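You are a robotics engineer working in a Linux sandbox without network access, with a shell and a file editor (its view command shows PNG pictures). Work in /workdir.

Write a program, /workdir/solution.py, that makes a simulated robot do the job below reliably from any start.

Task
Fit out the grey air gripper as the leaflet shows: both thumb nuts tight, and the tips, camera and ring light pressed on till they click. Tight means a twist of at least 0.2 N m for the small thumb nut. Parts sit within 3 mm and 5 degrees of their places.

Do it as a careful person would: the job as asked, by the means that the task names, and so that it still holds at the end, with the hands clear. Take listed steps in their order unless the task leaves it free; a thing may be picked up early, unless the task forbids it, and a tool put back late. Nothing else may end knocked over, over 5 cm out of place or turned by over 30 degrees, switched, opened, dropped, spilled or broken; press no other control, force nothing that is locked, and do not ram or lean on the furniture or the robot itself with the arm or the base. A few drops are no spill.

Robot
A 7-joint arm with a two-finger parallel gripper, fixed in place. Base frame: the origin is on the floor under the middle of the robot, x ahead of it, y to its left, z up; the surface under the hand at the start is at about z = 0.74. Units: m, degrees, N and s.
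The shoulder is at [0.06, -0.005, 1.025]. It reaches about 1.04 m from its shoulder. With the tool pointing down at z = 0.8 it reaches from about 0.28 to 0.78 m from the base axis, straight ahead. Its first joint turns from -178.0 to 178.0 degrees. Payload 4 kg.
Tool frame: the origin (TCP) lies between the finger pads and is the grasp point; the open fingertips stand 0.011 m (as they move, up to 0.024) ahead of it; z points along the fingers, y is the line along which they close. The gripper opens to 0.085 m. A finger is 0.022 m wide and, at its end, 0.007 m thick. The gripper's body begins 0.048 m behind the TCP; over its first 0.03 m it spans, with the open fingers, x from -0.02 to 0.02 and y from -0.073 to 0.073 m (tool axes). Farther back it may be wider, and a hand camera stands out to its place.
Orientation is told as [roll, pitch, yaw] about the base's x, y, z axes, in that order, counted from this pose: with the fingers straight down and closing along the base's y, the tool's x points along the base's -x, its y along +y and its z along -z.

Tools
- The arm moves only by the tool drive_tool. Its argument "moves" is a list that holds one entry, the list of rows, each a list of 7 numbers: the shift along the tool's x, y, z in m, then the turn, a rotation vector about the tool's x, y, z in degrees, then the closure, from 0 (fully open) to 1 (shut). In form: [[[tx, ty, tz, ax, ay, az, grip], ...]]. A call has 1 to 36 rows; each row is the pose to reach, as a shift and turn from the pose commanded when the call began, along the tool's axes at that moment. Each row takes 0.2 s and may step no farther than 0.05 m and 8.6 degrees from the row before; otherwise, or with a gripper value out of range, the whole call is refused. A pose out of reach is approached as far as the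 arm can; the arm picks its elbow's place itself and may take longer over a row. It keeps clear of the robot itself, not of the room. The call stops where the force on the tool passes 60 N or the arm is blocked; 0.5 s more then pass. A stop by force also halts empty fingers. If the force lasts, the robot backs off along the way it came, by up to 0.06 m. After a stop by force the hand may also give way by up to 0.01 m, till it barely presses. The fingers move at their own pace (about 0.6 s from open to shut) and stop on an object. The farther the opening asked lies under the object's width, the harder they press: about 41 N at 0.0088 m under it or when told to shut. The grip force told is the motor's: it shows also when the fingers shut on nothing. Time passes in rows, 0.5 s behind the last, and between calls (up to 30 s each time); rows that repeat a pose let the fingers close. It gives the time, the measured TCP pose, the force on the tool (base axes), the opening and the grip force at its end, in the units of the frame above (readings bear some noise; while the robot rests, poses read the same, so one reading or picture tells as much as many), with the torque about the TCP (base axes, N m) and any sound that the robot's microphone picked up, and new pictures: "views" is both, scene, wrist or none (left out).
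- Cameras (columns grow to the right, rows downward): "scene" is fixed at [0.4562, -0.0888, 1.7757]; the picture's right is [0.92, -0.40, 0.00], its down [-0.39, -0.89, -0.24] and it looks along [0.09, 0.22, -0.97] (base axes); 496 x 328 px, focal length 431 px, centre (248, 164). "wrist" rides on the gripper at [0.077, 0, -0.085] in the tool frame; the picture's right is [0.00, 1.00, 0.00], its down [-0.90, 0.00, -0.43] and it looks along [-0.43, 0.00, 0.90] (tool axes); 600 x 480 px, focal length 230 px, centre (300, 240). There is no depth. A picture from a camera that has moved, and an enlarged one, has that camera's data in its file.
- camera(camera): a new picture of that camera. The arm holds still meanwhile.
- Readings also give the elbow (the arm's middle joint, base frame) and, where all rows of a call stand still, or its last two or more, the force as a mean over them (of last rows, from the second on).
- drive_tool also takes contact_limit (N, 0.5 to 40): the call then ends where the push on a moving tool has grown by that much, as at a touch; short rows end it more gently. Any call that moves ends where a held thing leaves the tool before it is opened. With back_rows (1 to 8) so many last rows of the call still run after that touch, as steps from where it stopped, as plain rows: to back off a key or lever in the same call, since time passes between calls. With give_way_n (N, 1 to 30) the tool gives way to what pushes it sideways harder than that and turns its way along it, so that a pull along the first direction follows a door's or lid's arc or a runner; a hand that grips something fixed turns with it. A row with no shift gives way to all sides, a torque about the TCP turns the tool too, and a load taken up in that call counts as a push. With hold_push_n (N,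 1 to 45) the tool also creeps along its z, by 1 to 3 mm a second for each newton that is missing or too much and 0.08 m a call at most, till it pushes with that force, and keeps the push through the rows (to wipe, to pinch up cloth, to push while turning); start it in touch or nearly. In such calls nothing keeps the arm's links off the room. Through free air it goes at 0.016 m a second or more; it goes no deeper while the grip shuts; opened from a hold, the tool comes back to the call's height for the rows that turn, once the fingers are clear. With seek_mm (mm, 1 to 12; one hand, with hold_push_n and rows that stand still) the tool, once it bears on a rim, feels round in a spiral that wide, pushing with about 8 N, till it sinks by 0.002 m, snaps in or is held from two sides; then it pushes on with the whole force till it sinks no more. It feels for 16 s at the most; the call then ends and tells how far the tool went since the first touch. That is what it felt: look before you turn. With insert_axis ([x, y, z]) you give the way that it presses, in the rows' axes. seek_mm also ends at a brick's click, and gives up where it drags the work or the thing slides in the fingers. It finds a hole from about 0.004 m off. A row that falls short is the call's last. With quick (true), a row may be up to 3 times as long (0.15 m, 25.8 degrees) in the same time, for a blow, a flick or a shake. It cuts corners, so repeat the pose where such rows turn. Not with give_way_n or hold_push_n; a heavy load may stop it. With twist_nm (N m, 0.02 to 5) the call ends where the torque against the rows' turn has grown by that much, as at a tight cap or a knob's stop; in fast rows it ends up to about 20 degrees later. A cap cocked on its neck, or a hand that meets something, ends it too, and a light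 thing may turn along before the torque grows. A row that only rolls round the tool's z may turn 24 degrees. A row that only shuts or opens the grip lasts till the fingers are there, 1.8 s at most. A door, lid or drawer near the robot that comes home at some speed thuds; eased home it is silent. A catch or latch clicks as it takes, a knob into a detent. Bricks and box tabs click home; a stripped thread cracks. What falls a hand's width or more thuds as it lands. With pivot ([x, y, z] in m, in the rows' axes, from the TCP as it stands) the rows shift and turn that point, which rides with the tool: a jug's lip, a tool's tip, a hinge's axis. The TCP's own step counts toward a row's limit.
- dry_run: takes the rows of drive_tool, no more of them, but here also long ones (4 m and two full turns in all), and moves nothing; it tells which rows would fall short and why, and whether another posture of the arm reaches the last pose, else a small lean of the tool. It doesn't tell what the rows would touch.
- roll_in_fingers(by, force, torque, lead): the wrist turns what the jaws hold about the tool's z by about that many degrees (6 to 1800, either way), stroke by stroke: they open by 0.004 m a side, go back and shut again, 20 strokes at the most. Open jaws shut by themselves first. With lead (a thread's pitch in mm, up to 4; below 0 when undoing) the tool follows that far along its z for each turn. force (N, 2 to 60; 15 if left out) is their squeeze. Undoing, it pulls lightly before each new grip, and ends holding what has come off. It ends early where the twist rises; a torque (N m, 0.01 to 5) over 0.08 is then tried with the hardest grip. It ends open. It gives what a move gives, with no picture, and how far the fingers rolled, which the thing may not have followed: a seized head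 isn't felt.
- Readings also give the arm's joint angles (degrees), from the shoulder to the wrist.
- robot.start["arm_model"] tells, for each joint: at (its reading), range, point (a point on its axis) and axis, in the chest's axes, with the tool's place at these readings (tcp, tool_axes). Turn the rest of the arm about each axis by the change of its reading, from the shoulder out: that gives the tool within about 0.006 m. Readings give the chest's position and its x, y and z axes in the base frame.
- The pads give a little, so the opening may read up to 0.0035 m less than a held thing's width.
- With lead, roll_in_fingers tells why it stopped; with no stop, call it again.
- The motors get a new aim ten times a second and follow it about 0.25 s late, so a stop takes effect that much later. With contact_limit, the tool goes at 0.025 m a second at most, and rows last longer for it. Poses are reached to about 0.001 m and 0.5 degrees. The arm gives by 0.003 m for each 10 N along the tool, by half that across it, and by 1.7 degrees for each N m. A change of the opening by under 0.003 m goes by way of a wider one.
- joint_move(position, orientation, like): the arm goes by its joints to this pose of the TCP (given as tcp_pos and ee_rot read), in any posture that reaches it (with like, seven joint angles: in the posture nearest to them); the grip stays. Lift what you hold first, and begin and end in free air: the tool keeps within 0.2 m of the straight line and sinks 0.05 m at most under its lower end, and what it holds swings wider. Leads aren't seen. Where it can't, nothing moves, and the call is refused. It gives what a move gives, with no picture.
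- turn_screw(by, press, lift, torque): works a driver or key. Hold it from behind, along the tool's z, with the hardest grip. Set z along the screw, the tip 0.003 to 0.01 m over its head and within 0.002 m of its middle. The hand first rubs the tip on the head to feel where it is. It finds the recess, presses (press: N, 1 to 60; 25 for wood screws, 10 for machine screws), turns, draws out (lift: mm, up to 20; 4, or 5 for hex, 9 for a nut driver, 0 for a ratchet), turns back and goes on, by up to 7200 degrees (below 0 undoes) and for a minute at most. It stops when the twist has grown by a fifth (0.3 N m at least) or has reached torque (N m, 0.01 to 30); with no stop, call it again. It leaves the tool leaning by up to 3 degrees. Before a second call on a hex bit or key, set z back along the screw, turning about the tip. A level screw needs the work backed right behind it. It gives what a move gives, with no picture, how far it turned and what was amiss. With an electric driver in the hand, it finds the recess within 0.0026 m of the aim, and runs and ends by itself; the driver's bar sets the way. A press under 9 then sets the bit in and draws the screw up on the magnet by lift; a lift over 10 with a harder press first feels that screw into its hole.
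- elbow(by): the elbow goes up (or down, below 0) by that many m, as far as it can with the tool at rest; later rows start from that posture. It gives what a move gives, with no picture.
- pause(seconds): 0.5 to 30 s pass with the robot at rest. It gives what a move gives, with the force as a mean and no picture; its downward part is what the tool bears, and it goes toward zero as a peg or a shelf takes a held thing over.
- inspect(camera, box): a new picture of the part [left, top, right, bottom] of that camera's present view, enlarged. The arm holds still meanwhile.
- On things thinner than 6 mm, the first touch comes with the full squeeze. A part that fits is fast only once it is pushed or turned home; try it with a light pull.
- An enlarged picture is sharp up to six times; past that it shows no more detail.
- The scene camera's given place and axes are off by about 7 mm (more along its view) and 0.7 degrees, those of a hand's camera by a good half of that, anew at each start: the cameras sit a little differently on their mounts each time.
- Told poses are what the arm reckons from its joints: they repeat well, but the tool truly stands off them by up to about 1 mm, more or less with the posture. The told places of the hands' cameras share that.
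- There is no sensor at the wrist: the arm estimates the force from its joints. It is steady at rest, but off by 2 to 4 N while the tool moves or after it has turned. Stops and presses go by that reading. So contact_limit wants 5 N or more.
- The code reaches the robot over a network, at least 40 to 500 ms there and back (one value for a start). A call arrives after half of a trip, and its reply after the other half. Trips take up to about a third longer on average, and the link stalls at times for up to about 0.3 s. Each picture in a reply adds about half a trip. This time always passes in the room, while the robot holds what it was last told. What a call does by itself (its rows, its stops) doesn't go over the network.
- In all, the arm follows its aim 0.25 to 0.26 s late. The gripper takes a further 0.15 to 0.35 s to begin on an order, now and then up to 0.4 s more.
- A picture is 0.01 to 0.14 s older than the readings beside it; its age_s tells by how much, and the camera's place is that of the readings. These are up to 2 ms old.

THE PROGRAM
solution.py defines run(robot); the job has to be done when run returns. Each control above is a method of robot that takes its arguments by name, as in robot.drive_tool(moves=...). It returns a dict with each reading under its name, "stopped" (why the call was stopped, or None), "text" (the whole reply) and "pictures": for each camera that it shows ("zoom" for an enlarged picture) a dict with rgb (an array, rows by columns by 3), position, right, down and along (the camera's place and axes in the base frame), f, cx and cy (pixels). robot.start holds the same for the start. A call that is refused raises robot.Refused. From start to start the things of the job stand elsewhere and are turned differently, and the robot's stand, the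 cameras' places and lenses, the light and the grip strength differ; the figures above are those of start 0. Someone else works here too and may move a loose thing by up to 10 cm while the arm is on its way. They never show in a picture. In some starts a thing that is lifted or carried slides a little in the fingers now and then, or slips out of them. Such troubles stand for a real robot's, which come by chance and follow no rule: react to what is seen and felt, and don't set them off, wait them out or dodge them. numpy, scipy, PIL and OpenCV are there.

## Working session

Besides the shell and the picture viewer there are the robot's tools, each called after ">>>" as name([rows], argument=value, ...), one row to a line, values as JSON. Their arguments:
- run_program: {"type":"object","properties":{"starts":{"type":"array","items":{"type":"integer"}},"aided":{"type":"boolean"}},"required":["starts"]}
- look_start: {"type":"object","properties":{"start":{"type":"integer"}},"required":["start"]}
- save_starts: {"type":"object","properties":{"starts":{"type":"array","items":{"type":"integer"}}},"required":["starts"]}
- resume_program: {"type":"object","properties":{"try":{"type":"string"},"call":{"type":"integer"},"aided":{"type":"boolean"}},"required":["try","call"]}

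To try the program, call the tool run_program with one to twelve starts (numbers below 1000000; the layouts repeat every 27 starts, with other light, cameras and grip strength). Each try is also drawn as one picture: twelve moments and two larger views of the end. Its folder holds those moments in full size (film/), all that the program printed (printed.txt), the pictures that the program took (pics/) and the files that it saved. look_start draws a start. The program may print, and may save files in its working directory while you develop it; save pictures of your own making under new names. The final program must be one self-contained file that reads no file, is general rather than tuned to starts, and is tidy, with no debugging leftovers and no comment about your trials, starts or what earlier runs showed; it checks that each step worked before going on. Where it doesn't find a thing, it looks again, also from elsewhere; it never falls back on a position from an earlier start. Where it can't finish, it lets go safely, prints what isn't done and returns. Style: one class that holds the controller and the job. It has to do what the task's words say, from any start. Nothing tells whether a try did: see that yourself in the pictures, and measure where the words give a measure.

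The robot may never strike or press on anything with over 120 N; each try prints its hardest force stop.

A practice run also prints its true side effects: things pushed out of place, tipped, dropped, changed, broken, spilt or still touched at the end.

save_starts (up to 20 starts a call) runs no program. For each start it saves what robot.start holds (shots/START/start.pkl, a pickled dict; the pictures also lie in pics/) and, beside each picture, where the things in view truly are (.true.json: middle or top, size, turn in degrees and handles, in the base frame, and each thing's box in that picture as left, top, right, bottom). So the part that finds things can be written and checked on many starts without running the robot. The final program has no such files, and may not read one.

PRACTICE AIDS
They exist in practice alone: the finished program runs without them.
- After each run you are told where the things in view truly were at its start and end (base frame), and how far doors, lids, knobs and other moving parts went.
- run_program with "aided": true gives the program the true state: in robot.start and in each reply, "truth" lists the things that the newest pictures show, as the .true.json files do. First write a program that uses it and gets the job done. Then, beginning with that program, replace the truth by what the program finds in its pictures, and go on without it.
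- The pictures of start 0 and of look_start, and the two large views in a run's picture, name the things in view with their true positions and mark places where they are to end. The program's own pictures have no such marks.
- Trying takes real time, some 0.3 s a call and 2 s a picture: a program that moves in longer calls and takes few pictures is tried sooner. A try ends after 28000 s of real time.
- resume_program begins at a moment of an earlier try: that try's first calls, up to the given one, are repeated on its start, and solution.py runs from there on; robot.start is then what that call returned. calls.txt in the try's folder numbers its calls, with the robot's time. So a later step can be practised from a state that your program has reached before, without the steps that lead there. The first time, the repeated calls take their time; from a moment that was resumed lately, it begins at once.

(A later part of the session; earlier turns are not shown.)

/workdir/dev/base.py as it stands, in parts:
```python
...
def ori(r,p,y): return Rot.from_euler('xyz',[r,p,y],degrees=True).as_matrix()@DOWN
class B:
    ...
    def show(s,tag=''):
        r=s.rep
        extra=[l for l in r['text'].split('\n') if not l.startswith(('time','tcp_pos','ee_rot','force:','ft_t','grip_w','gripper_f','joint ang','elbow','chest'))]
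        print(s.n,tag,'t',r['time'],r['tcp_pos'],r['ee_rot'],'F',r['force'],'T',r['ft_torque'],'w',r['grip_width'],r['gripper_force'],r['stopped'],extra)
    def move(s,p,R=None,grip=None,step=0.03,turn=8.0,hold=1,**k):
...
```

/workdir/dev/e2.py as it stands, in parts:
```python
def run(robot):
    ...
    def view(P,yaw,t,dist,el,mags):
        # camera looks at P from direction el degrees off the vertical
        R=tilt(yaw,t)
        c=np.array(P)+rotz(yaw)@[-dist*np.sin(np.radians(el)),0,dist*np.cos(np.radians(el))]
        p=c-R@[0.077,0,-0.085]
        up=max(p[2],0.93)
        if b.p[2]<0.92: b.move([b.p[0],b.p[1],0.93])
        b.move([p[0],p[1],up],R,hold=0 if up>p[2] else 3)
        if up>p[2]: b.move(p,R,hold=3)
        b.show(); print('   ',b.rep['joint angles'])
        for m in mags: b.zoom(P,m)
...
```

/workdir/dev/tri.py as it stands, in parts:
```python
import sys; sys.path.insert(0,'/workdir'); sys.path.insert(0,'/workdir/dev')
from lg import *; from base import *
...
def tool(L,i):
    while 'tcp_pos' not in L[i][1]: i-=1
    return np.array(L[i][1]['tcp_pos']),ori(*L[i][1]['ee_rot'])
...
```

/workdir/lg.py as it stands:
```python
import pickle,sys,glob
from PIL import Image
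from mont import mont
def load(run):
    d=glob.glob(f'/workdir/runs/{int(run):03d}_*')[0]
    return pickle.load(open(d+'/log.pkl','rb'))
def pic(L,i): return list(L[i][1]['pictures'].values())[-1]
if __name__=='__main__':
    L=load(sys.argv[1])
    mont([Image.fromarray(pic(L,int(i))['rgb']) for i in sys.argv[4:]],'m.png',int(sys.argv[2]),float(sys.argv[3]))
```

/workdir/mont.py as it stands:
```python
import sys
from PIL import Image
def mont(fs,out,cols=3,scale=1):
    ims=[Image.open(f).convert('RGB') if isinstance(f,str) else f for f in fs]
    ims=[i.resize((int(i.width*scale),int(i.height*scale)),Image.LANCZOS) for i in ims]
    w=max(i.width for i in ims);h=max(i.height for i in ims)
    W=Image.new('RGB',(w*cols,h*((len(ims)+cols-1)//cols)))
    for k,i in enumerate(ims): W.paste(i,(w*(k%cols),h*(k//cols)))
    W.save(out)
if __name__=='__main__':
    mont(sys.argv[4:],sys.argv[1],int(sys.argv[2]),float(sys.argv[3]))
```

```bash
cd /workdir; mkdir -p src; cat > src/a_geom.py <<'E'
"""Fits out the air gripper: fingers, thumb nuts, rubber tips, camera and ring light.

Lengths are in millimetres and angles in degrees; metres appear only in the robot's calls.
Poses are 4 x 4 matrices.
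"""
import itertools
from types import SimpleNamespace as Record

import cv2
import numpy as np
from scipy.spatial import ConvexHull
from scipy.spatial.transform import Rotation

# ---------------------------------------------------------------------------- poses


def pose(place=(0, 0, 0), turn=(0, 0, 0)):
    """The pose with this origin, turned by a rotation vector."""
    T = np.eye(4)
    T[:3, :3] = cv2.Rodrigues(np.radians(np.asarray(turn, float)))[0]
    T[:3, 3] = place
    return T


def level(x, y, z, yaw=0.0):
    return pose((x, y, z), (0, 0, yaw))


def inverse(T):
    back = np.eye(4)
    back[:3, :3] = T[:3, :3].T
    back[:3, 3] = -T[:3, 3] @ T[:3, :3]
    return back


def apply(T, points):
    return np.asarray(points, float) @ T[:3, :3].T + T[:3, 3]


def raised(T, by):
    return pose((0, 0, by)) @ T


def turn_of(T):
    return Rotation.from_matrix(T[:3, :3]).as_rotvec(degrees=True)


def bearing(vector):
    return np.degrees(np.arctan2(vector[1], vector[0]))


def angle_between(a, b):
    return np.degrees(np.arctan2(np.linalg.norm(np.cross(a, b)), np.dot(a, b)))


def wrap(angle, period=360.0):
    return (angle + period / 2) % period - period / 2


def length(vector):
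    return np.linalg.norm(vector, axis=-1)


# ---------------------------------------------------------------------------- shapes


def block(xs, ys, zs):
    """Corners of a box with these ranges."""
    return np.array(list(itertools.product(xs, ys, zs)), float)


def turned(profile, x=0.0, y=0.0, sides=40):
    """Corners of a turned piece with this profile of (radius, height)."""
    a = np.arange(sides) * 2 * np.pi / sides
    return np.vstack([np.c_[x + r * np.cos(a), y + r * np.sin(a), np.full(sides, z)] for r, z in profile])


def shape(solids, circles=(), spacing=1.5):
    """A thing made of convex solids and of flat circles (x, y, z, radius, facing up or down).

    It holds each solid's planes, and points along all edges with the two faces that meet there.
    """
    corners, planes, rows = [], [], []

    def add_edge(piece, a, b, face_a, face_b):
        first = sum(map(len, corners))
        count = max(1, int(length(piece[a] - piece[b]) / spacing))
        rows.extend((first + a, first + b, (k + 0.5) / count, len(corners), *face_a, *face_b) for k in range(count))

    for piece in solids:
        hull = ConvexHull(piece)
        planes.append(np.unique(hull.equations.round(5), axis=0))
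        for i, neighbours in enumerate(hull.neighbors):
            for k, j in enumerate(neighbours):
                if i < j and hull.equations[i, :3] @ hull.equations[j, :3] < 0.9999:
                    add_edge(piece, *np.delete(hull.simplices[i], k), hull.equations[i, :3], hull.equations[j, :3])
        corners.append(piece)
    for x, y, z, radius, up in circles:
        piece = turned([(radius, z)], x, y)
        for k in range(len(piece)):
            add_edge(piece, k, (k + 1) % len(piece), (0, 0, up), (0, 0, up))
        corners.append(piece)
    rows, corners = np.array(rows), np.vstack(corners)
    a, b = corners[rows[:, 0].astype(int)], corners[rows[:, 1].astype(int)]
    bend = (rows[:, 4:7] * rows[:, 7:]).sum(1)
    return Record(solids=list(solids), planes=planes, corners=corners, points=a + rows[:, 2:3] * (b - a),
                  tangents=(b - a) / length(b - a)[:, None], piece=rows[:, 3].astype(int),
                  rows=rows,  #DEV
                  faces=(rows[:, 4:7], rows[:, 7:]), sharp=(bend < 0.8) | (bend > 0.9999))


def hidden(thing, eye, points, margin=-0.05):
    """Which points the thing, grown by the margin, hides from the eye; all in the thing's frame."""
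    out = np.zeros(len(points), bool)
    for planes in thing.planes:
        start = points @ planes[:, :3].T + planes[:, 3] - margin
        rate = planes[:, :3] @ eye + planes[:, 3] - margin - start
        cross = -start / np.where(np.abs(rate) < 1e-9, 1e-9, rate)
        enter = np.where(rate <= -1e-9, cross, 0).max(1, initial=0)
        leave = np.where(rate > -1e-9, cross, 1).min(1, initial=1)
        out |= enter < leave
    return out


def distance(thing, points):
    """How far the points, in the thing's frame, are at least outside it."""
    return np.min([(points @ planes[:, :3].T + planes[:, 3]).max(1) for planes in thing.planes], axis=0)

E
cat > src/c_fit.py <<'E'

# ---------------------------------------------------------------------------- edge fitting


def project(view, points):
    """Array coordinates (column, row) of points in the camera's frame."""
    return view.f * points[..., :2] / np.maximum(points[..., 2:], 1.0) + view.centre


def in_picture(view, pixels, border=3):
    rows, columns = view.rgb.shape[:2]
    return ((pixels >= border) & (pixels <= (columns - 1 - border, rows - 1 - border))).all(-1)


def visible_edges(view, thing, T, screens=()):
    """Indices of the edge points in sight. T and the screens' poses are in the camera's frame."""
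    eye = inverse(T)[:3, 3]
    rays = eye - thing.points
    a, b = ((face * rays).sum(1) > 0 for face in thing.faces)
    index = np.flatnonzero(np.where(thing.sharp, a | b, a != b))
    index = index[in_picture(view, project(view, apply(T, thing.points[index])))]
    index = index[~hidden(thing, eye, thing.points[index])]
    for screen, S in screens:
        back = inverse(S)
        index = index[~hidden(screen, back[:3, 3], apply(back @ T, thing.points[index]), 0.6)]
    return index


def edge_offsets(view, pixels, normals, reach, keep=5):
    """Offsets and strengths of the strongest picture edges along each normal."""
    steps = np.arange(-reach - 2, reach + 3)
    line = pixels[:, None] + steps[:, None] * normals[:, None]
    side = normals[:, None, ::-1] * (1, -1)
    profile = sum(cv2.remap(view.smooth, (line + k * side).astype(np.float32), None, cv2.INTER_LINEAR,
                            borderMode=cv2.BORDER_REPLICATE) for k in (-1.5, 0, 1.5)) / 3
    slope = length(profile[:, 2:] - profile[:, :-2])
    before, here, after = slope[:, :-2], slope[:, 1:-1], slope[:, 2:]
    contrast = here / (6 + 0.1 * profile[:, 2:-2].mean(2))
    strength = np.where((here > before) & (here >= after) & (contrast > 0.6), contrast / (contrast + 1.5), 0)
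    offset = steps[2:-2] + 0.5 * (after - before) / np.maximum(2 * here - before - after, 1e-6)
    best = np.argsort(-strength, axis=1)[:, :keep]
    strength = np.take_along_axis(strength, best, 1)
    return np.where(strength > 0, np.take_along_axis(offset, best, 1), 1e3), strength


def fit_edges(sightings, spread, reaches, start=None):
    """Finds the parameters that lay the shapes' edges on the pictures' edges.

    A sighting is (view, shape, function from the parameters to its pose in the camera's frame, screens).
    The spread is the parameters' expected size and the reaches are the search widths, round by round.
    Returns the parameters and, for each sighting, the share of its edges that was found.
    """
    spread = np.asarray(spread, float)
    x = np.zeros(len(spread)) if start is None else np.array(start, float)
    shares = np.zeros(len(sightings))
    for reach in reaches:
        terms = []
        for number, (view, thing, place, screens) in enumerate(sightings):
            T = place(x)
            index = visible_edges(view, thing, T, screens)
            if len(index) < 8:
                continue
            points = thing.points[index]
            pixels = project(view, apply(T, points))
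            along = project(view, apply(T, points + 0.1 * thing.tangents[index])) - pixels
            normals = along[:, ::-1] * (1, -1) / np.maximum(length(along), 1e-9)[:, None]
            scale = view.f / np.median(apply(T, points)[:, 2])
            slopes = np.stack([((project(view, apply(place(x + step), points)) - pixels) * normals).sum(1) / 0.01
                               for step in 0.01 * np.eye(len(x))], axis=1)
            width = int(max(3, reach * scale))
            weight = np.clip(length(along) / (0.1 * scale), 0, 1) * thing.weights[index]
            terms.append((number, slopes, *edge_offsets(view, pixels, normals, width), width, scale, weight))
        change = np.zeros(len(x))
        for narrowing in (0.6, 0.5, 0.4, 0.3, 0.25):
            normal, right = np.diag(spread ** -2.0), -x / spread ** 2
            for number, slopes, offsets, strengths, width, scale, weight in terms:
                sigma = narrowing * width
                miss = offsets - (slopes @ change)[:, None]
                belief = strengths ** 2 * np.exp(-0.5 * (miss / sigma) ** 2)
                total = belief.sum(1) + 1e-12
                trust = weight * total / (total + 0.08) / max(sigma, 0.25 * scale) ** 2
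                normal += slopes.T @ (slopes * trust[:, None])
                right += slopes.T @ (trust * (belief * offsets).sum(1) / total)
                shares[number] = np.average(np.abs(miss).min(1) < max(1.2, 0.4 * scale), weights=weight + 1e-9)
            change = np.linalg.solve(normal, right)
        x += change
    return x, shares

E
python3 - <<'E'
import re
s=open('/workdir/src/a_geom.py').read()
s=s.replace("""        count = max(1, int(length(piece[a] - piece[b]) / spacing))
        rows.extend((first + a, first + b, (k + 0.5) / count, len(corners), *face_a, *face_b) for k in range(count))
""","""        span = length(piece[a] - piece[b]) / spacing
        count = max(1, int(span))
        rows.extend((first + a, first + b, (k + 0.5) / count, span / count, *face_a, *face_b) for k in range(count))
""").replace("piece=rows[:, 3].astype(int),","weights=np.sqrt(rows[:, 3]),")
open('/workdir/src/a_geom.py','w').write(s)
E
cat > dev/dims.py <<'E'
import sys; sys.path.insert(0,'/workdir'); sys.path.insert(0,'/workdir/dev')
from lg import *; from base import ori
exec(open('/workdir/src/a_geom.py').read()); exec(open('/workdir/src/c_fit.py').read())
np.set_printoptions(precision=2,suppress=True,linewidth=150)
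Ls={}
def getview(r,i):
    if r not in Ls: Ls[r]=load(r)
    L=Ls[r]; w=pic(L,i)
    while 'tcp_pos' not in L[i][1]: i-=1
    T=np.eye(4);T[:3,:3]=ori(*L[i][1]['ee_rot']);T[:3,3]=np.array(L[i][1]['tcp_pos'])*1000
    return Record(rgb=w['rgb'],smooth=cv2.GaussianBlur(w['rgb'].astype(np.float32),(0,0),0.8),f=w['f'],centre=np.array([w['cx'],w['cy']])-0.5,tool=T,width=L[i][1]['grip_width']*1000)
MOUNT=pose((77,0,-85),(0,-25.5,0))@pose(turn=(0,0,90))
def corners_of(solids,circles): return np.vstack(list(solids)+[turned([(r,z)],x,y) for x,y,z,r,u in circles])
def draw(v,thing,T,screens=(),sc=1):
    im=cv2.resize(v.rgb,None,fx=sc,fy=sc,interpolation=cv2.INTER_CUBIC)
    for u in (project(v,apply(T,thing.points[visible_edges(v,thing,T,screens)]))+0.5)*sc-0.5:
        im[int(round(u[1])),int(round(u[0]))]=(255,0,255)
    return Image.fromarray(im)
def dimfit(items,P,S,reaches):
    """items: (view, builder(P)->(solids,circles), posefn(P)); P values, S spreads"""
    names=list(S); P0=dict(P); P=dict(P); sp=np.array([S[n] for n in names])
    for reach in reaches:
        terms=[];cache={}
        for v,bf,pf in items:
            if bf not in cache:
                th=shape(*bf(P),spacing=1.0); cache[bf]=(th,[corners_of(*bf({**P,n:P[n]+0.01})) for n in names])
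            th,cs=cache[bf]; T=pf(P); idx=visible_edges(v,th,T)
            if len(idx)<8: continue
            rows=th.rows[idx]; ia,ib=rows[:,0].astype(int),rows[:,1].astype(int)
            def pr(c,P): 
                q=apply(pf(P),c[ia]+rows[:,2:3]*(c[ib]-c[ia])); q[:,:2]*=1+P.get('fs',0)/100; q[:,:2]*=1+P.get('k1',0)/100*(q[:,:2]**2).sum(1,keepdims=True)/q[:,2:]**2; return project(v,q)
            px=pr(th.corners,P); al=project(v,apply(T,th.points[idx]+0.1*th.tangents[idx]))-project(v,apply(T,th.points[idx]))
            nr=al[:,::-1]*(1,-1)/length(al)[:,None]; sc=v.f/np.median(apply(T,th.points[idx])[:,2])
            J=np.stack([((pr(c,{**P,n:P[n]+0.01})-px)*nr).sum(1)/0.01 for n,c in zip(names,cs)],1)
            w=int(max(3,reach*sc)); terms.append((J,*edge_offsets(v,px,nr,w),w,sc))
        x=np.array([P[n]-P0[n] for n in names]); ch=0*x
        for nw in (.6,.5,.4,.3,.25):
            N=np.diag(sp**-2.);r=-x/sp**2;sh=[]
            for J,o,s,w,sc in terms:
                m=o-(J@ch)[:,None];b=s**2*np.exp(-.5*(m/(nw*w))**2);t=b.sum(1)+1e-12;tr=t/(t+.08)/max(nw*w,.25*sc)**2
                N+=J.T@(J*tr[:,None]);r+=J.T@(tr*(b*o).sum(1)/t);sh.append((np.abs(m).min(1)<max(1.2,.4*sc)).mean())
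            ch=np.linalg.solve(N,r)
        for n,c in zip(names,ch):P[n]+=c
    sd=np.sqrt(np.diag(np.linalg.inv(N)))
    print(' '.join(f'{n}={P[n]:.2f}({s:.2f})' for n,s in zip(names,sd) if not n.startswith('_'))); print(np.array(sh))
    return P
def mount(P): return pose((P['mx'],P['my'],P['mz']))@MOUNT@pose(turn=(P['ma'],P['mb'],P['mc']))
def pads(P): return [block((-P['pw'],P['pw']),(s*P['pi'],s*P['po']),(-26,P['pz'])) for s in(1,-1)],[]
E
cat > dev/dims_body.py <<'E'
from dims import *
def body(P):
    g=Record(**P)
    so=[block((-g.bl,g.bl),(-g.bw,g.bw),(g.b0,g.b1)),turned([(g.fr,0),(g.fr,g.fh)],sides=80),turned([(28,g.fh),(28,g.b0)])]
    for s in(1,-1):
        so+=[block((s*g.j0,s*g.j1),(-g.jw,g.jw),(g.b1,g.jh)),turned([(g.sr,g.jh),(g.sr,g.sh-g.sc),(g.st,g.sh)],s*g.sx),turned([(g.dr,g.jh),(g.dr,g.dh-g.dc),(g.dt,g.dh)],s*g.dx)]
        so+=[block((s*g.ki,s*g.ko),(g.ky-g.ko,g.ky+g.ko),(g.kf,g.kh)),block((-g.ko,g.ko),(g.ky+s*g.ki,g.ky+s*g.ko),(g.kf,g.kh))]
    so+=[block((-g.aw,g.aw),(g.ky-g.ko,-g.bw),(g.a0,g.kf))]
    return so,[]
D=dict(bl=85,bw=25,b0=30,b1=82,fr=45,fh=8,j0=14,j1=82,jw=13,jh=91,sr=3,sh=113.5,sc=2,st=2,sx=66,dr=2.5,dh=100,dc=2,dt=1.3,dx=40,ki=15,ko=18,ky=-62.5,kf=54,kh=64,aw=18,a0=48)
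P=dict(D,x=650,y=52,z=740,yaw=-90,mx=0,my=0,mz=0,ma=0,mb=0,mc=0,pw=11,pi=42.6,po=49.6,pz=11,fs=0,k1=0)
ids=[(3,5),(3,6),(3,7),(3,8),(3,11),(3,12),(3,14),(3,29),(3,30),(3,32),(3,35),(3,38),(3,41),(3,44)]+[(4,i) for i in(3,5,7,10,14,18,57,60,64)]
V=[getview(*i) for i in ids]
key=[str(tuple(v.tool[:3,3].round())) for v in V]
for k in key:
    for a in 'xyz':P['_'+k+a]=0
items=[(v,body,lambda P,v=v,k=k:inverse(pose([P['_'+k+a] for a in 'xyz'])@v.tool@mount(P))@level(P['x'],P['y'],P['z'],P['yaw'])) for v,k in zip(V,key)]
S=dict(x=5,y=5,yaw=2,mx=4,my=4,mz=4,ma=1,mb=1,mc=1)
P=dimfit(items,P,S,[5,3,2])
S.update({k:1.5 for k in D});S.update({k:.3 for k in P if k[0]=='_'})
P=dimfit(items,P,S,[3,2,1.5,1,1,.7])
S.update(fs=1,k1=1)
P=dimfit(items,P,S,[1,.7,.7])
for k in dict.fromkeys(key): print(np.array([P['_'+k+a] for a in 'xyz']),end='')
pickle.dump(P,open('/workdir/dev/Pbody.pkl','wb'))
th=shape(*body(P),spacing=.7)
mont([draw(items[i][0],th,items[i][2](P)) for i in(1,3,5,6,11,22)],'/workdir/m.png',3,1)
E
cd dev; time python3 dims_body.py
```

```text
x=650.08(0.00) y=50.34(0.01) yaw=-90.16(0.01) mx=-2.16(0.02) my=-1.54(0.03) mz=1.18(0.02) ma=-0.01(0.01) mb=-0.14(0.01) mc=0.12(0.01)
[0.66 0.96 0.97 0.34 0.54 0.75 0.39 0.58 0.82 0.56 0.62 0.45 0.45 0.37 0.68 0.43 0.7  0.4  0.51 0.45 0.56 0.57 0.41]
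x=649.98(0.08) y=50.33(0.08) yaw=-90.00(0.02) mx=-2.35(0.12) my=-1.29(0.10) mz=0.73(0.38) ma=-0.21(0.01) mb=-0.19(0.01) mc=-0.05(0.02) bl=84.38(0.11) bw=25.39(0.03) b0=31.22(0.09) b1=84.54(0.13) fr=43.57(0.06) fh=5.92(0.10) j0=14.32(0.02) j1=80.34(0.10) jw=12.24(0.02) jh=94.84(0.14) sr=2.88(0.01) sh=115.42(0.17) sc=1.28(0.06) st=1.96(0.01) sx=65.20(0.09) dr=2.42(0.01) dh=101.70(0.15) dc=1.74(0.07) dt=1.24(0.01) dx=39.51(0.05) ki=16.25(0.02) ko=18.81(0.02) ky=-61.18(0.08) kf=54.34(0.10) kh=64.22(0.11) aw=18.65(0.03) a0=49.93(0.10)
[0.84 0.99 0.98 0.85 0.63 0.85 0.72 0.92 1.   0.86 0.88 0.85 0.83 0.82 0.9  0.83 0.91 0.75 0.8  0.72 0.89 0.8  0.75]
x=650.02(0.08) y=50.33(0.08) yaw=-90.03(0.02) mx=-2.50(0.12) my=-1.26(0.10) mz=0.70(0.37) ma=-0.20(0.01) mb=-0.20(0.01) mc=-0.03(0.02) bl=84.15(0.10) bw=25.31(0.03) b0=31.75(0.09) b1=84.81(0.13) fr=43.21(0.06) fh=5.99(0.09) j0=14.28(0.02) j1=80.09(0.10) jw=12.20(0.02) jh=95.13(0.14) sr=2.88(0.01) sh=115.63(0.16) sc=1.28(0.05) st=1.96(0.01) sx=65.01(0.08) dr=2.41(0.01) dh=101.96(0.15) dc=1.76(0.07) dt=1.24(0.01) dx=39.38(0.05) ki=16.20(0.02) ko=18.75(0.02) ky=-60.99(0.07) kf=54.83(0.10) kh=64.59(0.11) aw=18.58(0.03) a0=50.36(0.10) fs=0.25(0.04) k1=-0.22(0.04)
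[0.84 0.99 0.98 0.84 0.63 0.86 0.73 0.92 1.   0.86 0.89 0.85 0.85 0.82 0.9  0.84 0.91 0.75 0.82 0.72 0.89 0.83 0.75]
[-0.4   0.05  0.03][ 0.19 -0.04  0.83][-1.09 -0.01  0.22][0.03 0.41 0.26][-0.06  0.27 -0.31][-0.02 -0.44 -0.31][ 0.29 -0.29 -0.24][-0.06 -0.39  0.18][0.4  0.29 0.29][0.04 0.74 0.04][-0.13  0.24  0.24][ 0.02  0.12 -0.28][ 0.08 -0.55  0.19][ 0.71 -0.4   0.64]
real	0m11.370s
user	0m20.373s
sys	0m0.610s
```

View /workdir/m.png

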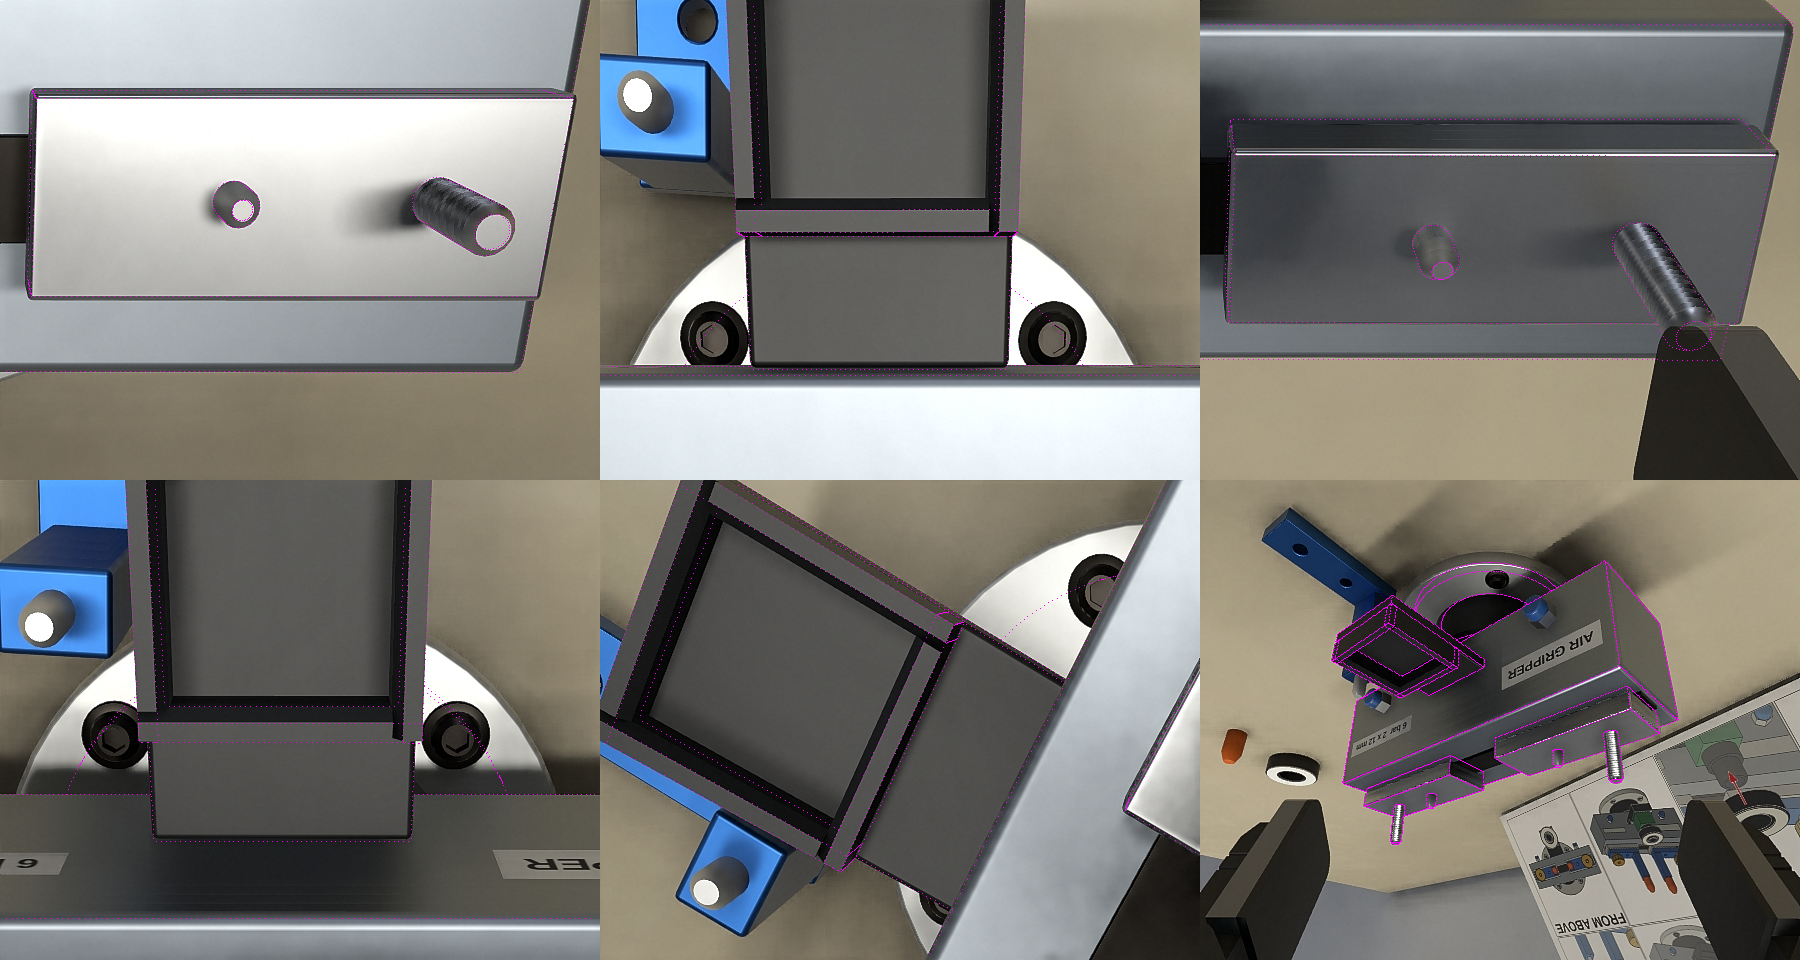

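```bash
cd /workdir; cat > dev/dims_all.py <<'E'
from dims import *
import dims
src=open('dims_body.py').read()
exec(src[:src.index('ids=')])
P=pickle.load(open('Pbody.pkl','rb')); P={k:v for k,v in P.items() if k[0]!='_'}; P['fs']=P['k1']=0
def screws(am,q):
    T=np.eye(4);out=[]
    for a0,pt,ax,qi in zip(am['at'],am['point'],am['axis'],q):
        pt=np.array(pt)*1000+[0,0,1025];ax=np.array(ax)
        out.append((apply(T,pt),T[:3,:3]@ax))
        T=T@pose(pt,ax*(qi-a0))@pose(-pt)
    return out,apply(T,np.array(am['tcp'])*1000+[0,0,1025])
def finger(P):
    g=Record(**P)
    return [block((-g.fl,g.fl),(-g.fw,g.fw),(0,g.ft)),block((g.u0,g.u1),(-g.uw,g.uw),(g.ft,g.uh)),turned([(g.pr,g.uh),(g.pr,g.ph-g.pc),(g.pt,g.ph)],g.px)],[(g.h1,0,g.ft,g.r1,1),(g.h2,0,g.ft,g.r2,1)]
def nut(P):
    g=Record(**P)
    return [turned([(g.nc,0),(g.nc,g.n0)]),turned([(g.nt,g.n0),(g.nr,g.n0+.8),(g.nr,g.nh-.8),(g.nt,g.nh)])],[(0,0,g.nh,g.nb,1)]
def tip(P):
    g=Record(**P)
    return [turned([(g.tr,0),(g.tr,g.t0),(g.tt,g.th)])],[]
def cam(P):
    g=Record(**P)
    return [block((-g.cw,g.cw),(-g.cw,g.cw),(0,g.c0)),turned([(g.cr,g.c0),(g.cr,g.c1)]),turned([(g.cl,g.c1),(g.cl,g.c2-g.cc),(g.ct,g.c2)])],[]
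def ring(P):
    g=Record(**P)
    return [turned([(g.rr,0),(g.rr,g.rh)])],[(0,0,g.rz,g.ro,1),(0,0,g.rz,g.ri,1),(0,0,g.rh,g.rb,1)]
D2=dict(fl=32,fw=10,ft=6,u0=-32,u1=-18,uw=7,uh=56,pr=3,ph=66,pc=2,pt=2,px=-25,h1=-8,r1=3,h2=17.5,r2=3.6,nc=8,n0=5,nt=12.2,nr=13,nh=15,nb=3.3,tr=7.5,t0=18,tt=4.5,th=26,cw=14.5,c0=29,cr=12.5,c1=40,cl=10,c2=55,cc=2,ct=8,rr=22,rh=12,rz=13,ro=20.5,ri=12,rb=10.3)
P.update(D2)
objs={'F':(finger,(683,259,-82),[21,25,50,54]),'G':(finger,(566,21,177),[3,14]),'N':(nut,(564,263,0),[29,33]),'C':(cam,(447,341,51),[37,41,45]),'T':(tip,(619,-194,0),[68,72]),'R':(ring,(679,-210,0),[76,80])}
for i in range(7):P[f'q{i}']=0
def mk(r,i):
    v=getview(r,i);L=dims.Ls[r]
    while 'tcp_pos' not in L[i][1]: i-=1
    v.sc,tcp=screws(L[0][1]['arm_model'],L[i][1]['joint angles']); v.key=f'_{r}_{i}'
    for a in 'xyzabc':P[v.key+a]=0
    v.W=np.array([ax for pt,ax in v.sc]);v.V=np.array([np.cross(np.radians(ax),v.tool[:3,3]-pt) for pt,ax in v.sc])
    return v
def cw(P,v):
    q=np.array([P[f'q{i}'] for i in range(7)]); T=pose(turn=q@v.W+[P[v.key+a] for a in 'abc'])@v.tool; T[:3,3]=v.tool[:3,3]+q@v.V+[P[v.key+a] for a in 'xyz']
    return inverse(T@mount(P))
ids=[(3,5),(3,6),(3,7),(3,8),(3,11),(3,14),(3,29),(3,30),(3,32),(3,35),(3,38),(3,41),(3,44)]+[(4,i) for i in(3,5,7,10,14,18,57,60,64)]
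items=[(v,body,lambda P,v=v:cw(P,v)@level(P['x'],P['y'],740,P['yaw'])) for v in [mk(*i) for i in ids]]
nb=len(items);S={}
for k,(bf,xy,ii) in objs.items():
    P[k+'x'],P[k+'y'],P[k+'a']=xy; S.update({k+'x':.3,k+'y':.3})
    if k in 'FGC':S[k+'a']=.3
    items+=[(v,bf,lambda P,v=v,k=k:cw(P,v)@level(P[k+'x'],P[k+'y'],740,P[k+'a'])) for v in [mk(4,i) for i in ii]]
items+=[(items[i][0],pads,lambda P:inverse(mount(P))) for i in(16,17,21,nb+1,nb+2)]
S.update(dict(x=5,y=5,yaw=2,mx=4,my=4,mz=4,ma=1,mb=1,mc=1))
S.update({k:(.3 if k[-1] in 'xyz' else .04) for k in P if k[0]=='_'});S.update({f'q{i}':.1 for i in range(7)})
P=dimfit(items,P,S,[3,2])
S.update({k:1.5 for k in list(D)+list(D2)});S.update(pw=1,pi=1,po=1,pz=1)
P=dimfit(items,P,S,[2,2,1.5,1,1,.7,.7])
for k in dict.fromkeys(i[0].key for i in items): print(np.array([P[k+a] for a in 'xyz']),end='')
pickle.dump(P,open('/workdir/dev/Pall.pkl','wb'))
mont([draw(items[i][0],shape(*items[i][1](P),spacing=.7),items[i][2](P)) for i in(nb+1,nb+7,nb+9,nb+12,nb+14,nb+16)],'/workdir/m.png',3,1)
E
cd dev; time python3 dims_all.py | tail -n +4 | sed 's/([0-9.]*)//g'
```

```text
Fx=683.17 Fy=258.94 Fa=-82.54 Gx=566.74 Gy=21.27 Ga=176.59 Nx=564.14 Ny=263.20 Cx=446.93 Cy=341.42 Ca=50.77 Tx=618.72 Ty=-194.10 Rx=678.61 Ry=-210.04 x=650.04 y=49.85 yaw=-90.02 mx=-2.38 my=-1.37 mz=0.05 ma=-0.19 mb=-0.16 mc=-0.06 q0=-0.00 q1=0.02 q2=0.06 q3=-0.02 q4=-0.01 q5=-0.01 q6=-0.00 bl=84.18 bw=25.34 b0=31.21 b1=84.35 fr=43.31 fh=5.48 j0=14.29 j1=80.09 jw=12.21 jh=94.66 sr=2.88 sh=115.16 sc=1.29 st=1.95 sx=65.05 dr=2.42 dh=101.43 dc=1.77 dt=1.23 dx=39.42 ki=16.20 ko=18.76 ky=-61.03 kf=54.12 kh=64.09 aw=18.57 a0=49.76 fl=31.43 fw=9.65 ft=7.83 u0=-31.27 u1=-20.26 uw=7.77 uh=54.55 pr=2.95 ph=65.57 pc=2.24 pt=1.80 px=-25.75 h1=-7.89 r1=3.03 h2=17.78 r2=3.51 nc=5.05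 n0=4.53 nt=12.23 nr=12.77 nh=14.38 nb=3.31 tr=7.41 t0=17.75 tt=4.26 th=25.18 cw=14.15 c0=29.40 cr=12.93 c1=39.43 cl=10.01 c2=54.40 cc=2.58 ct=8.82 rr=20.23 rh=13.92 rz=13.92 ro=20.25 ri=12.20 rb=12.20 pw=12.18 pi=42.99 po=47.89 pz=13.76
[0.84 0.99 0.98 0.85 0.66 0.73 0.91 1.   0.86 0.88 0.85 0.85 0.82 0.89 0.83 0.91 0.75 0.81 0.72 0.89 0.83 0.74 0.99 0.98 1.   0.92 0.92 0.94 0.99
 1.   0.86 0.78 0.9  0.72 0.96 0.92 0.91 0.83 0.83 0.86 0.66 0.66]
[-0.31  0.08 -1.02][-0.29 -0.17 -0.33][-0.91 -0.22 -0.5 ][ 0.15  0.05 -0.56][-0.13  0.09 -1.22][-0.16 -0.25 -1.45][-0.2  -0.16 -1.39][-0.13 -0.24 -0.94][ 0.92  0.74 -0.81][-0.13  1.54 -0.12][-0.6   0.77 -0.67][-0.12 -0.08 -1.21][-0.25 -1.61 -0.26][ 1.42 -0.8  -0.38][0.03 0.12 0.53][-0.2   0.03  0.77][ 0.07 -0.36 -0.09][-0.07  0.28  0.37][-0.03 -0.15  1.12][-0.11 -0.05  0.23][-0.08  0.11  0.57][ 0.05 -0.81  0.86][0.11 0.29 0.83][0.17 0.04 0.15][0.11 0.06 0.74][0.1  0.44 0.97][ 0.28 -0.41  1.16]
real	0m28.273s
user	0m44.396s
sys	0m0.458s
```

View /workdir/m.png

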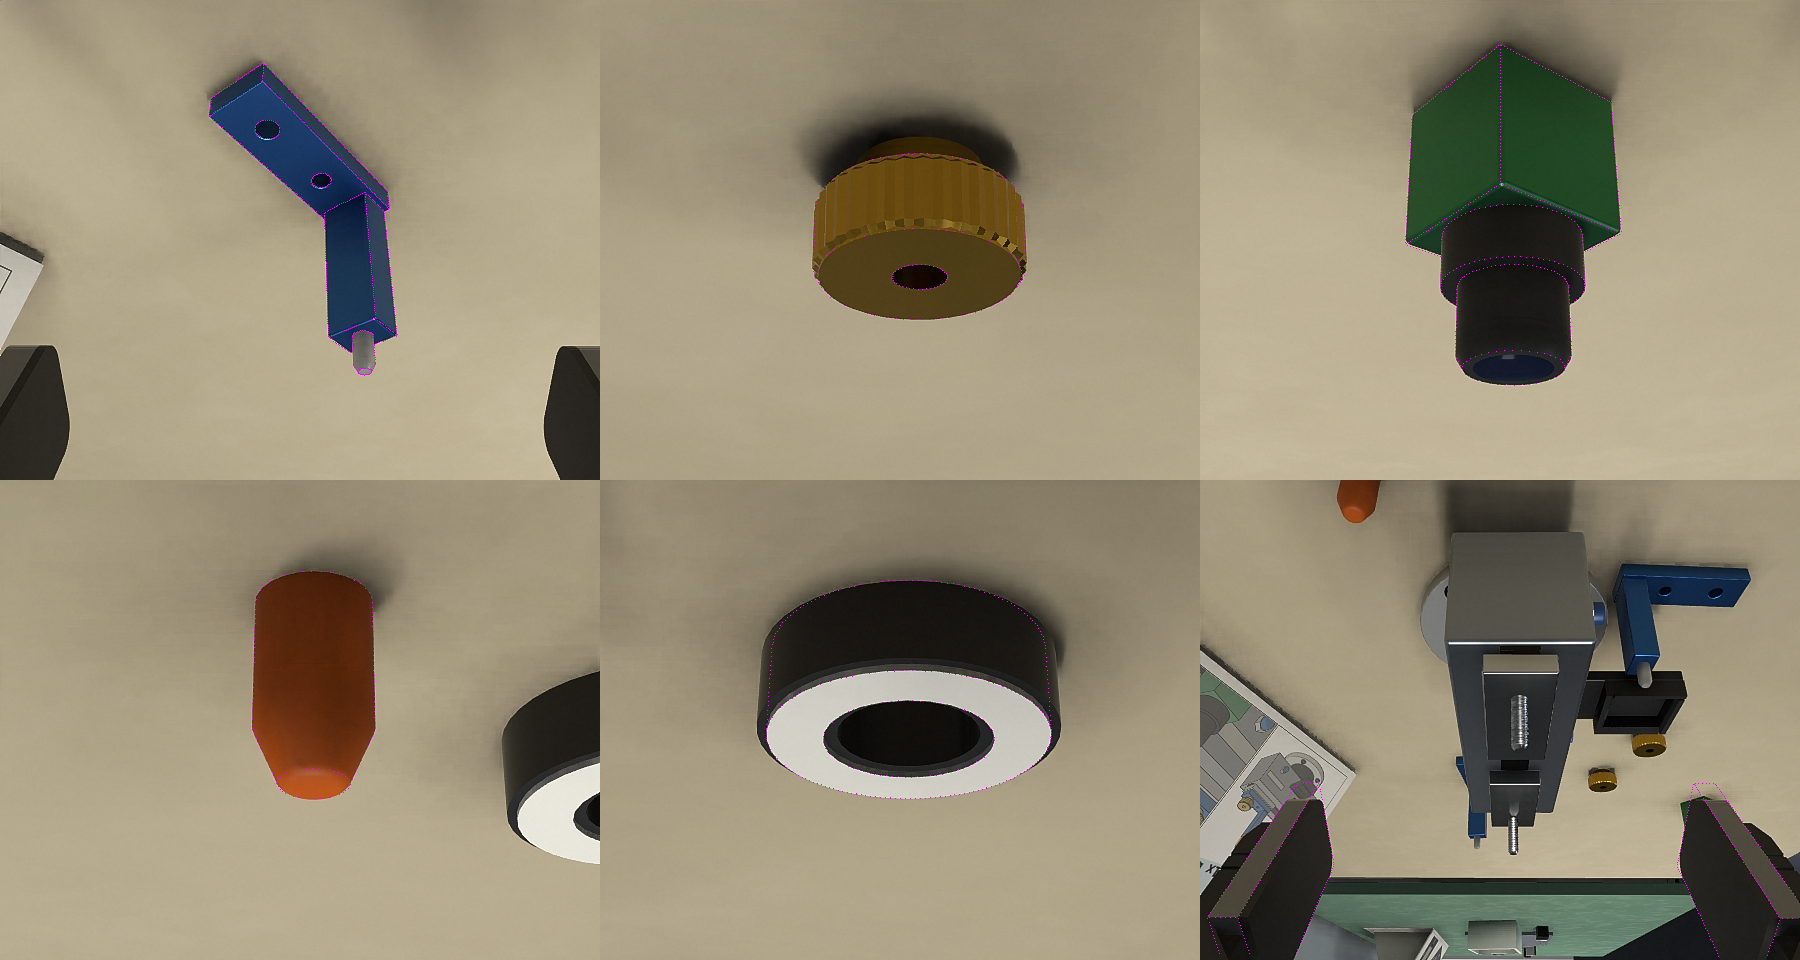

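```bash
cd /workdir/dev; sed -i 's/turned(\[(28,g.fh),(28,g.b0)\])/turned([(g.nk,g.fh),(g.nk,g.b0)])/; s/^D=dict(.*/D=dict(nk=28.5,bl=85.5,bw=25.7,b0=30,b1=83,fr=44,fh=5,j0=14.5,j1=81.5,jw=12.5,jh=93,sr=3,sh=114,sc=1.3,st=2,sx=66,dr=2.5,dh=100,dc=2,dt=1.3,dx=40,ki=16.4,ko=19,ky=-62,kf=52,kh=62,aw=19,a0=48)/' dims_body.py
sed -i 's/(-26,P\[.pz.\])/(P["pb"],P["pz"])/' dims.py
sed -i "s/^P.update(D2)/D2.update(ft=8,u1=-20.5,uw=8,uh=55,px=-26,h2=18,rr=22,rh=11.5,nc=9,rb=10.2,cr=13,c0=30,ct=9,cc=2.6);P.update(D2);P.update(D);P.update(pb=-26.5,pz=10.5)/; s/S.update(pw=1,/S.update(pb=1,pw=1,/; s/^P=dimfit(items,P,S,\[2,2,1.5,1,1,.7,.7\])/P=dimfit(items,P,S,[1,1,1,1,.7,.7,.7,.7])/; s/^P=dimfit(items,P,S,\[3,2\])/P=dimfit(items[:-5],P,S,[3,2,1])/" dims_all.py; python3 dims_all.py | tail -n +4 | sed 's/([0-9.]*)//g'
```

```text
Fx=683.27 Fy=259.00 Fa=-82.56 Gx=566.48 Gy=21.01 Ga=176.73 Nx=564.07 Ny=263.09 Cx=446.90 Cy=341.52 Ca=50.76 Tx=618.81 Ty=-194.11 Rx=678.68 Ry=-209.94 x=650.00 y=50.02 yaw=-90.01 mx=-2.13 my=-1.36 mz=0.55 ma=-0.20 mb=-0.15 mc=-0.04 q0=0.01 q1=-0.02 q2=0.05 q3=-0.03 q4=-0.02 q5=0.02 q6=0.01 nk=28.28 bl=84.49 bw=25.43 b0=30.53 b1=83.77 fr=43.45 fh=4.91 j0=14.34 j1=80.39 jw=12.25 jh=94.11 sr=2.89 sh=114.70 sc=1.31 st=1.96 sx=65.29 dr=2.43 dh=100.91 dc=1.78 dt=1.24 dx=39.56 ki=16.26 ko=18.83 ky=-61.27 kf=53.54 kh=63.43 aw=18.67 a0=49.13 fl=31.59 fw=9.70 ft=7.74 u0=-31.41 u1=-20.36 uw=7.81 uh=54.47 pr=2.96 ph=65.51 pc=2.21 pt=1.80 px=-25.91 h1=-7.91 r1=3.04 h2=17.87 r2=3.52 nc=7.98 n0=4.99 nt=12.19 nr=12.73 nh=14.82 nb=3.30 tr=7.42 t0=17.81 tt=4.27 th=25.22 cw=14.17 c0=29.48 cr=12.95 c1=39.52 cl=10.02 c2=54.51 cc=2.56 ct=8.83 rr=21.70 rh=11.84 rz=12.79 ro=20.25 ri=12.21 rb=10.27 pb=-25.07 pw=9.57 pi=41.81 po=50.08 pz=11.57
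[0.84 0.99 0.98 0.84 0.7  0.74 0.91 1.   0.86 0.88 0.85 0.86 0.82 0.9  0.83 0.91 0.75 0.82 0.72 0.89 0.83 0.75 1.   0.98 1.   0.93 0.92 0.96 0.98
 1.   0.86 0.78 0.9  0.72 0.96 0.96 0.98 0.66 0.65 0.67 0.64 0.65]
[-0.1   0.06 -0.93][-0.58 -0.18 -0.28][-0.55 -0.17 -0.47][ 0.27  0.06 -0.46][-0.16  0.16 -1.07][ 0.04  0.27 -1.24][-0.15 -0.06 -1.17][ 0.04 -0.18 -0.76][ 0.28  0.1  -0.76][ 0.15  0.81 -0.58][-0.17  0.04 -0.73][-0.09 -0.12 -0.99][-0.12 -0.74 -0.43][ 0.66 -0.07 -0.61][ 0.27 -0.24  1.16][-0.26 -0.57  1.08][ 0.22 -0.04  1.04][-0.49  0.85  0.76][-0.05 -0.1   1.17][-0.02  0.01  0.61][0.01 0.26 0.97][ 0.11 -1.16  1.25][-0.01  0.38  1.27][ 0.27 -0.23  0.24][-0.09  0.34  0.88][ 0.09  0.23 -0.07][ 0.23 -0.29  0.11]
```

```bash
cd /workdir/dev; sed -i 's/turned(\[(g.fr,0),/turned([(g.fr,g.f0),/; s/^D=dict(/D=dict(f0=0,/' dims_body.py; sed -i 's/S.update({k:1.5 for k/S.update({k:5 for k/' dims_all.py;  python3 dims_all.py | tail -n +4 | sed 's/([0-9.]*)//g'; cd ..; python3 -c "
from lg import *
L=load(3)
print([t for n,r in L for t in r.get('truth',[]) if t['name']=='leaflet'][:1], {t['name'] for n,r in L for t in r.get('truth',[])})"
```

```text
Fx=683.25 Fy=258.99 Fa=-82.57 Gx=566.56 Gy=20.92 Ga=176.76 Nx=564.07 Ny=263.07 Cx=446.92 Cy=341.49 Ca=50.76 Tx=618.82 Ty=-194.05 Rx=678.70 Ry=-209.88 x=650.06 y=50.02 yaw=-90.01 mx=-2.12 my=-1.36 mz=0.57 ma=-0.20 mb=-0.15 mc=-0.04 q0=0.01 q1=-0.00 q2=0.05 q3=-0.03 q4=-0.01 q5=0.01 q6=0.00 f0=-1.79 nk=28.31 bl=84.54 bw=25.45 b0=30.22 b1=83.49 fr=43.35 fh=4.52 j0=14.35 j1=80.44 jw=12.26 jh=93.84 sr=2.89 sh=114.44 sc=1.31 st=1.96 sx=65.33 dr=2.43 dh=100.63 dc=1.78 dt=1.24 dx=39.59 ki=16.28 ko=18.84 ky=-61.31 kf=53.28 kh=63.13 aw=18.69 a0=48.83 fl=31.57 fw=9.69 ft=7.69 u0=-31.39 u1=-20.33 uw=7.80 uh=54.35 pr=2.95 ph=65.38 pc=2.20 pt=1.80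 px=-25.89 h1=-7.90 r1=3.04 h2=17.86 r2=3.51 nc=7.99 n0=4.97 nt=12.19 nr=12.74 nh=14.80 nb=3.29 tr=7.41 t0=17.77 tt=4.27 th=25.19 cw=14.16 c0=29.45 cr=12.94 c1=39.49 cl=10.02 c2=54.47 cc=2.56 ct=8.82 rr=21.68 rh=11.82 rz=12.78 ro=20.24 ri=12.20 rb=10.26 pb=-25.05 pw=9.57 pi=41.81 po=50.08 pz=11.58
[0.85 0.99 0.98 0.85 0.7  0.73 0.91 1.   0.86 0.88 0.85 0.86 0.82 0.9  0.83 0.91 0.75 0.81 0.72 0.89 0.83 0.75 1.   0.97 1.   0.93 0.92 0.96 0.99
 1.   0.86 0.78 0.9  0.72 0.96 0.96 0.98 0.66 0.65 0.67 0.64 0.65]
[-0.12  0.08 -0.91][-0.63 -0.18 -0.31][-0.54 -0.18 -0.45][ 0.24  0.07 -0.46][-0.15  0.15 -1.1 ][ 0.04  0.31 -1.21][-0.12 -0.05 -1.16][ 0.03 -0.18 -0.74][ 0.21  0.04 -0.81][ 0.2   0.74 -0.68][-0.13 -0.04 -0.78][-0.1  -0.09 -0.99][-0.12 -0.58 -0.48][ 0.59 -0.01 -0.6 ][ 0.23 -0.18  1.12][-0.23 -0.44  1.03][ 0.18 -0.1   1.03][-0.43  0.73  0.72][-0.07 -0.11  1.18][-0.    0.04  0.67][0.   0.26 0.99][ 0.12 -1.1   1.28][-0.04  0.35  1.29][ 0.26 -0.22  0.25][-0.07  0.26  0.98][ 0.08  0.26 -0.04][ 0.22 -0.38  0.2 ][{'name': 'leaflet', 'centre': [0.936, 0.077, 0.873], 'size': [0.42, 0.193, 0.265], 'yaw': -76.0, 'tilt': 0, 'foot_top_z': [0.74, 1.005]}] {'small camera', 'ring light', 'leaflet', 'rubber tip', 'small thumb nut', 'gripper finger'}
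```

```bash
cd /workdir/dev; sed -i "s/P0=dict(P); P=dict(P);/P0={k:(0 if k[0] in '_q' else v) for k,v in P.items()}; P=dict(P);/" dims.py;  python3 dims_all.py | tail -n +4 | sed 's/([0-9.]*)//g'; cd ..; python3 -c "
from lg import *
L=load(4)
mont([Image.fromarray(pic(L,18)['rgb'][320:480,0:200]).resize((800,640),3),Image.fromarray(pic(load(3),4)['rgb'][260:480,0:275]).resize((800,640),3)],'m.png',2)"
```

```text
Fx=683.24 Fy=259.04 Fa=-82.53 Gx=566.01 Gy=20.83 Ga=176.76 Nx=564.12 Ny=262.94 Cx=446.98 Cy=341.32 Ca=50.77 Tx=618.79 Ty=-193.73 Rx=678.72 Ry=-209.93 x=650.16 y=50.07 yaw=-90.00 mx=-1.70 my=-1.36 mz=-1.32 ma=-0.20 mb=-0.16 mc=-0.04 q0=0.02 q1=-0.01 q2=0.05 q3=-0.03 q4=-0.01 q5=-0.00 q6=0.02 f0=-1.82 nk=28.59 bl=85.29 bw=25.67 b0=30.64 b1=84.46 fr=43.71 fh=4.77 j0=14.49 j1=81.15 jw=12.37 jh=94.90 sr=2.91 sh=115.70 sc=1.29 st=1.98 sx=65.90 dr=2.45 dh=101.78 dc=1.77 dt=1.25 dx=39.94 ki=16.42 ko=19.01 ky=-61.84 kf=53.96 kh=63.93 aw=18.83 a0=49.47 fl=31.69 fw=9.72 ft=7.86 u0=-31.53 u1=-20.43 uw=7.84 uh=54.70 pr=2.97 ph=65.80 pc=2.24 pt=1.81 px=-26.00 h1=-7.93 r1=3.06 h2=17.94 r2=3.54 nc=8.13 n0=4.92 nt=12.27 nr=12.81 nh=14.84 nb=3.32 tr=7.49 t0=17.78 tt=4.30 th=25.25 cw=14.21 c0=29.52 cr=12.99 c1=39.59 cl=10.05 c2=54.62 cc=2.59 ct=8.86 rr=21.97 rh=11.98 rz=12.95 ro=20.51 ri=12.36 rb=10.40 pb=-26.60 pw=9.63 pi=42.05 po=50.37 pz=10.24
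[0.85 0.99 0.98 0.85 0.63 0.75 0.91 1.   0.86 0.88 0.84 0.86 0.82 0.9  0.84 0.91 0.76 0.82 0.72 0.89 0.83 0.74 0.99 0.97 1.   0.93 0.94 0.94 0.99
 1.   0.86 0.78 0.9  0.71 0.96 0.96 0.98 0.66 0.65 0.67 0.64 0.65]
[ 0.07  0.1  -0.14][-0.56 -0.12  0.15][-0.11 -0.13  0.24][0.31 0.09 0.22][-0.08  0.11 -0.42][ 0.02  0.08 -0.28][-0.04  0.02 -0.23][ 0.13 -0.2   0.17][-0.04 -0.23 -0.13][ 0.21  0.19 -0.04][ 0.16 -0.4   0.08][-0.03 -0.09 -0.06][-0.09  0.06  0.04][0.24 0.2  0.16][0.12 0.03 0.04][-0.07  0.14  0.2 ][ 0.09 -0.31 -0.17][ 0.13  0.19 -0.14][-0.07 -0.1   0.19][ 0.09  0.17 -0.03][ 0.01  0.25 -0.22][ 0.13 -0.35  0.32][-0.13  0.11 -0.12][0.15 0.03 0.02][ 0.06 -0.09  0.14][ 0.02  0.19 -0.05][ 0.16 -0.    0.01]
```

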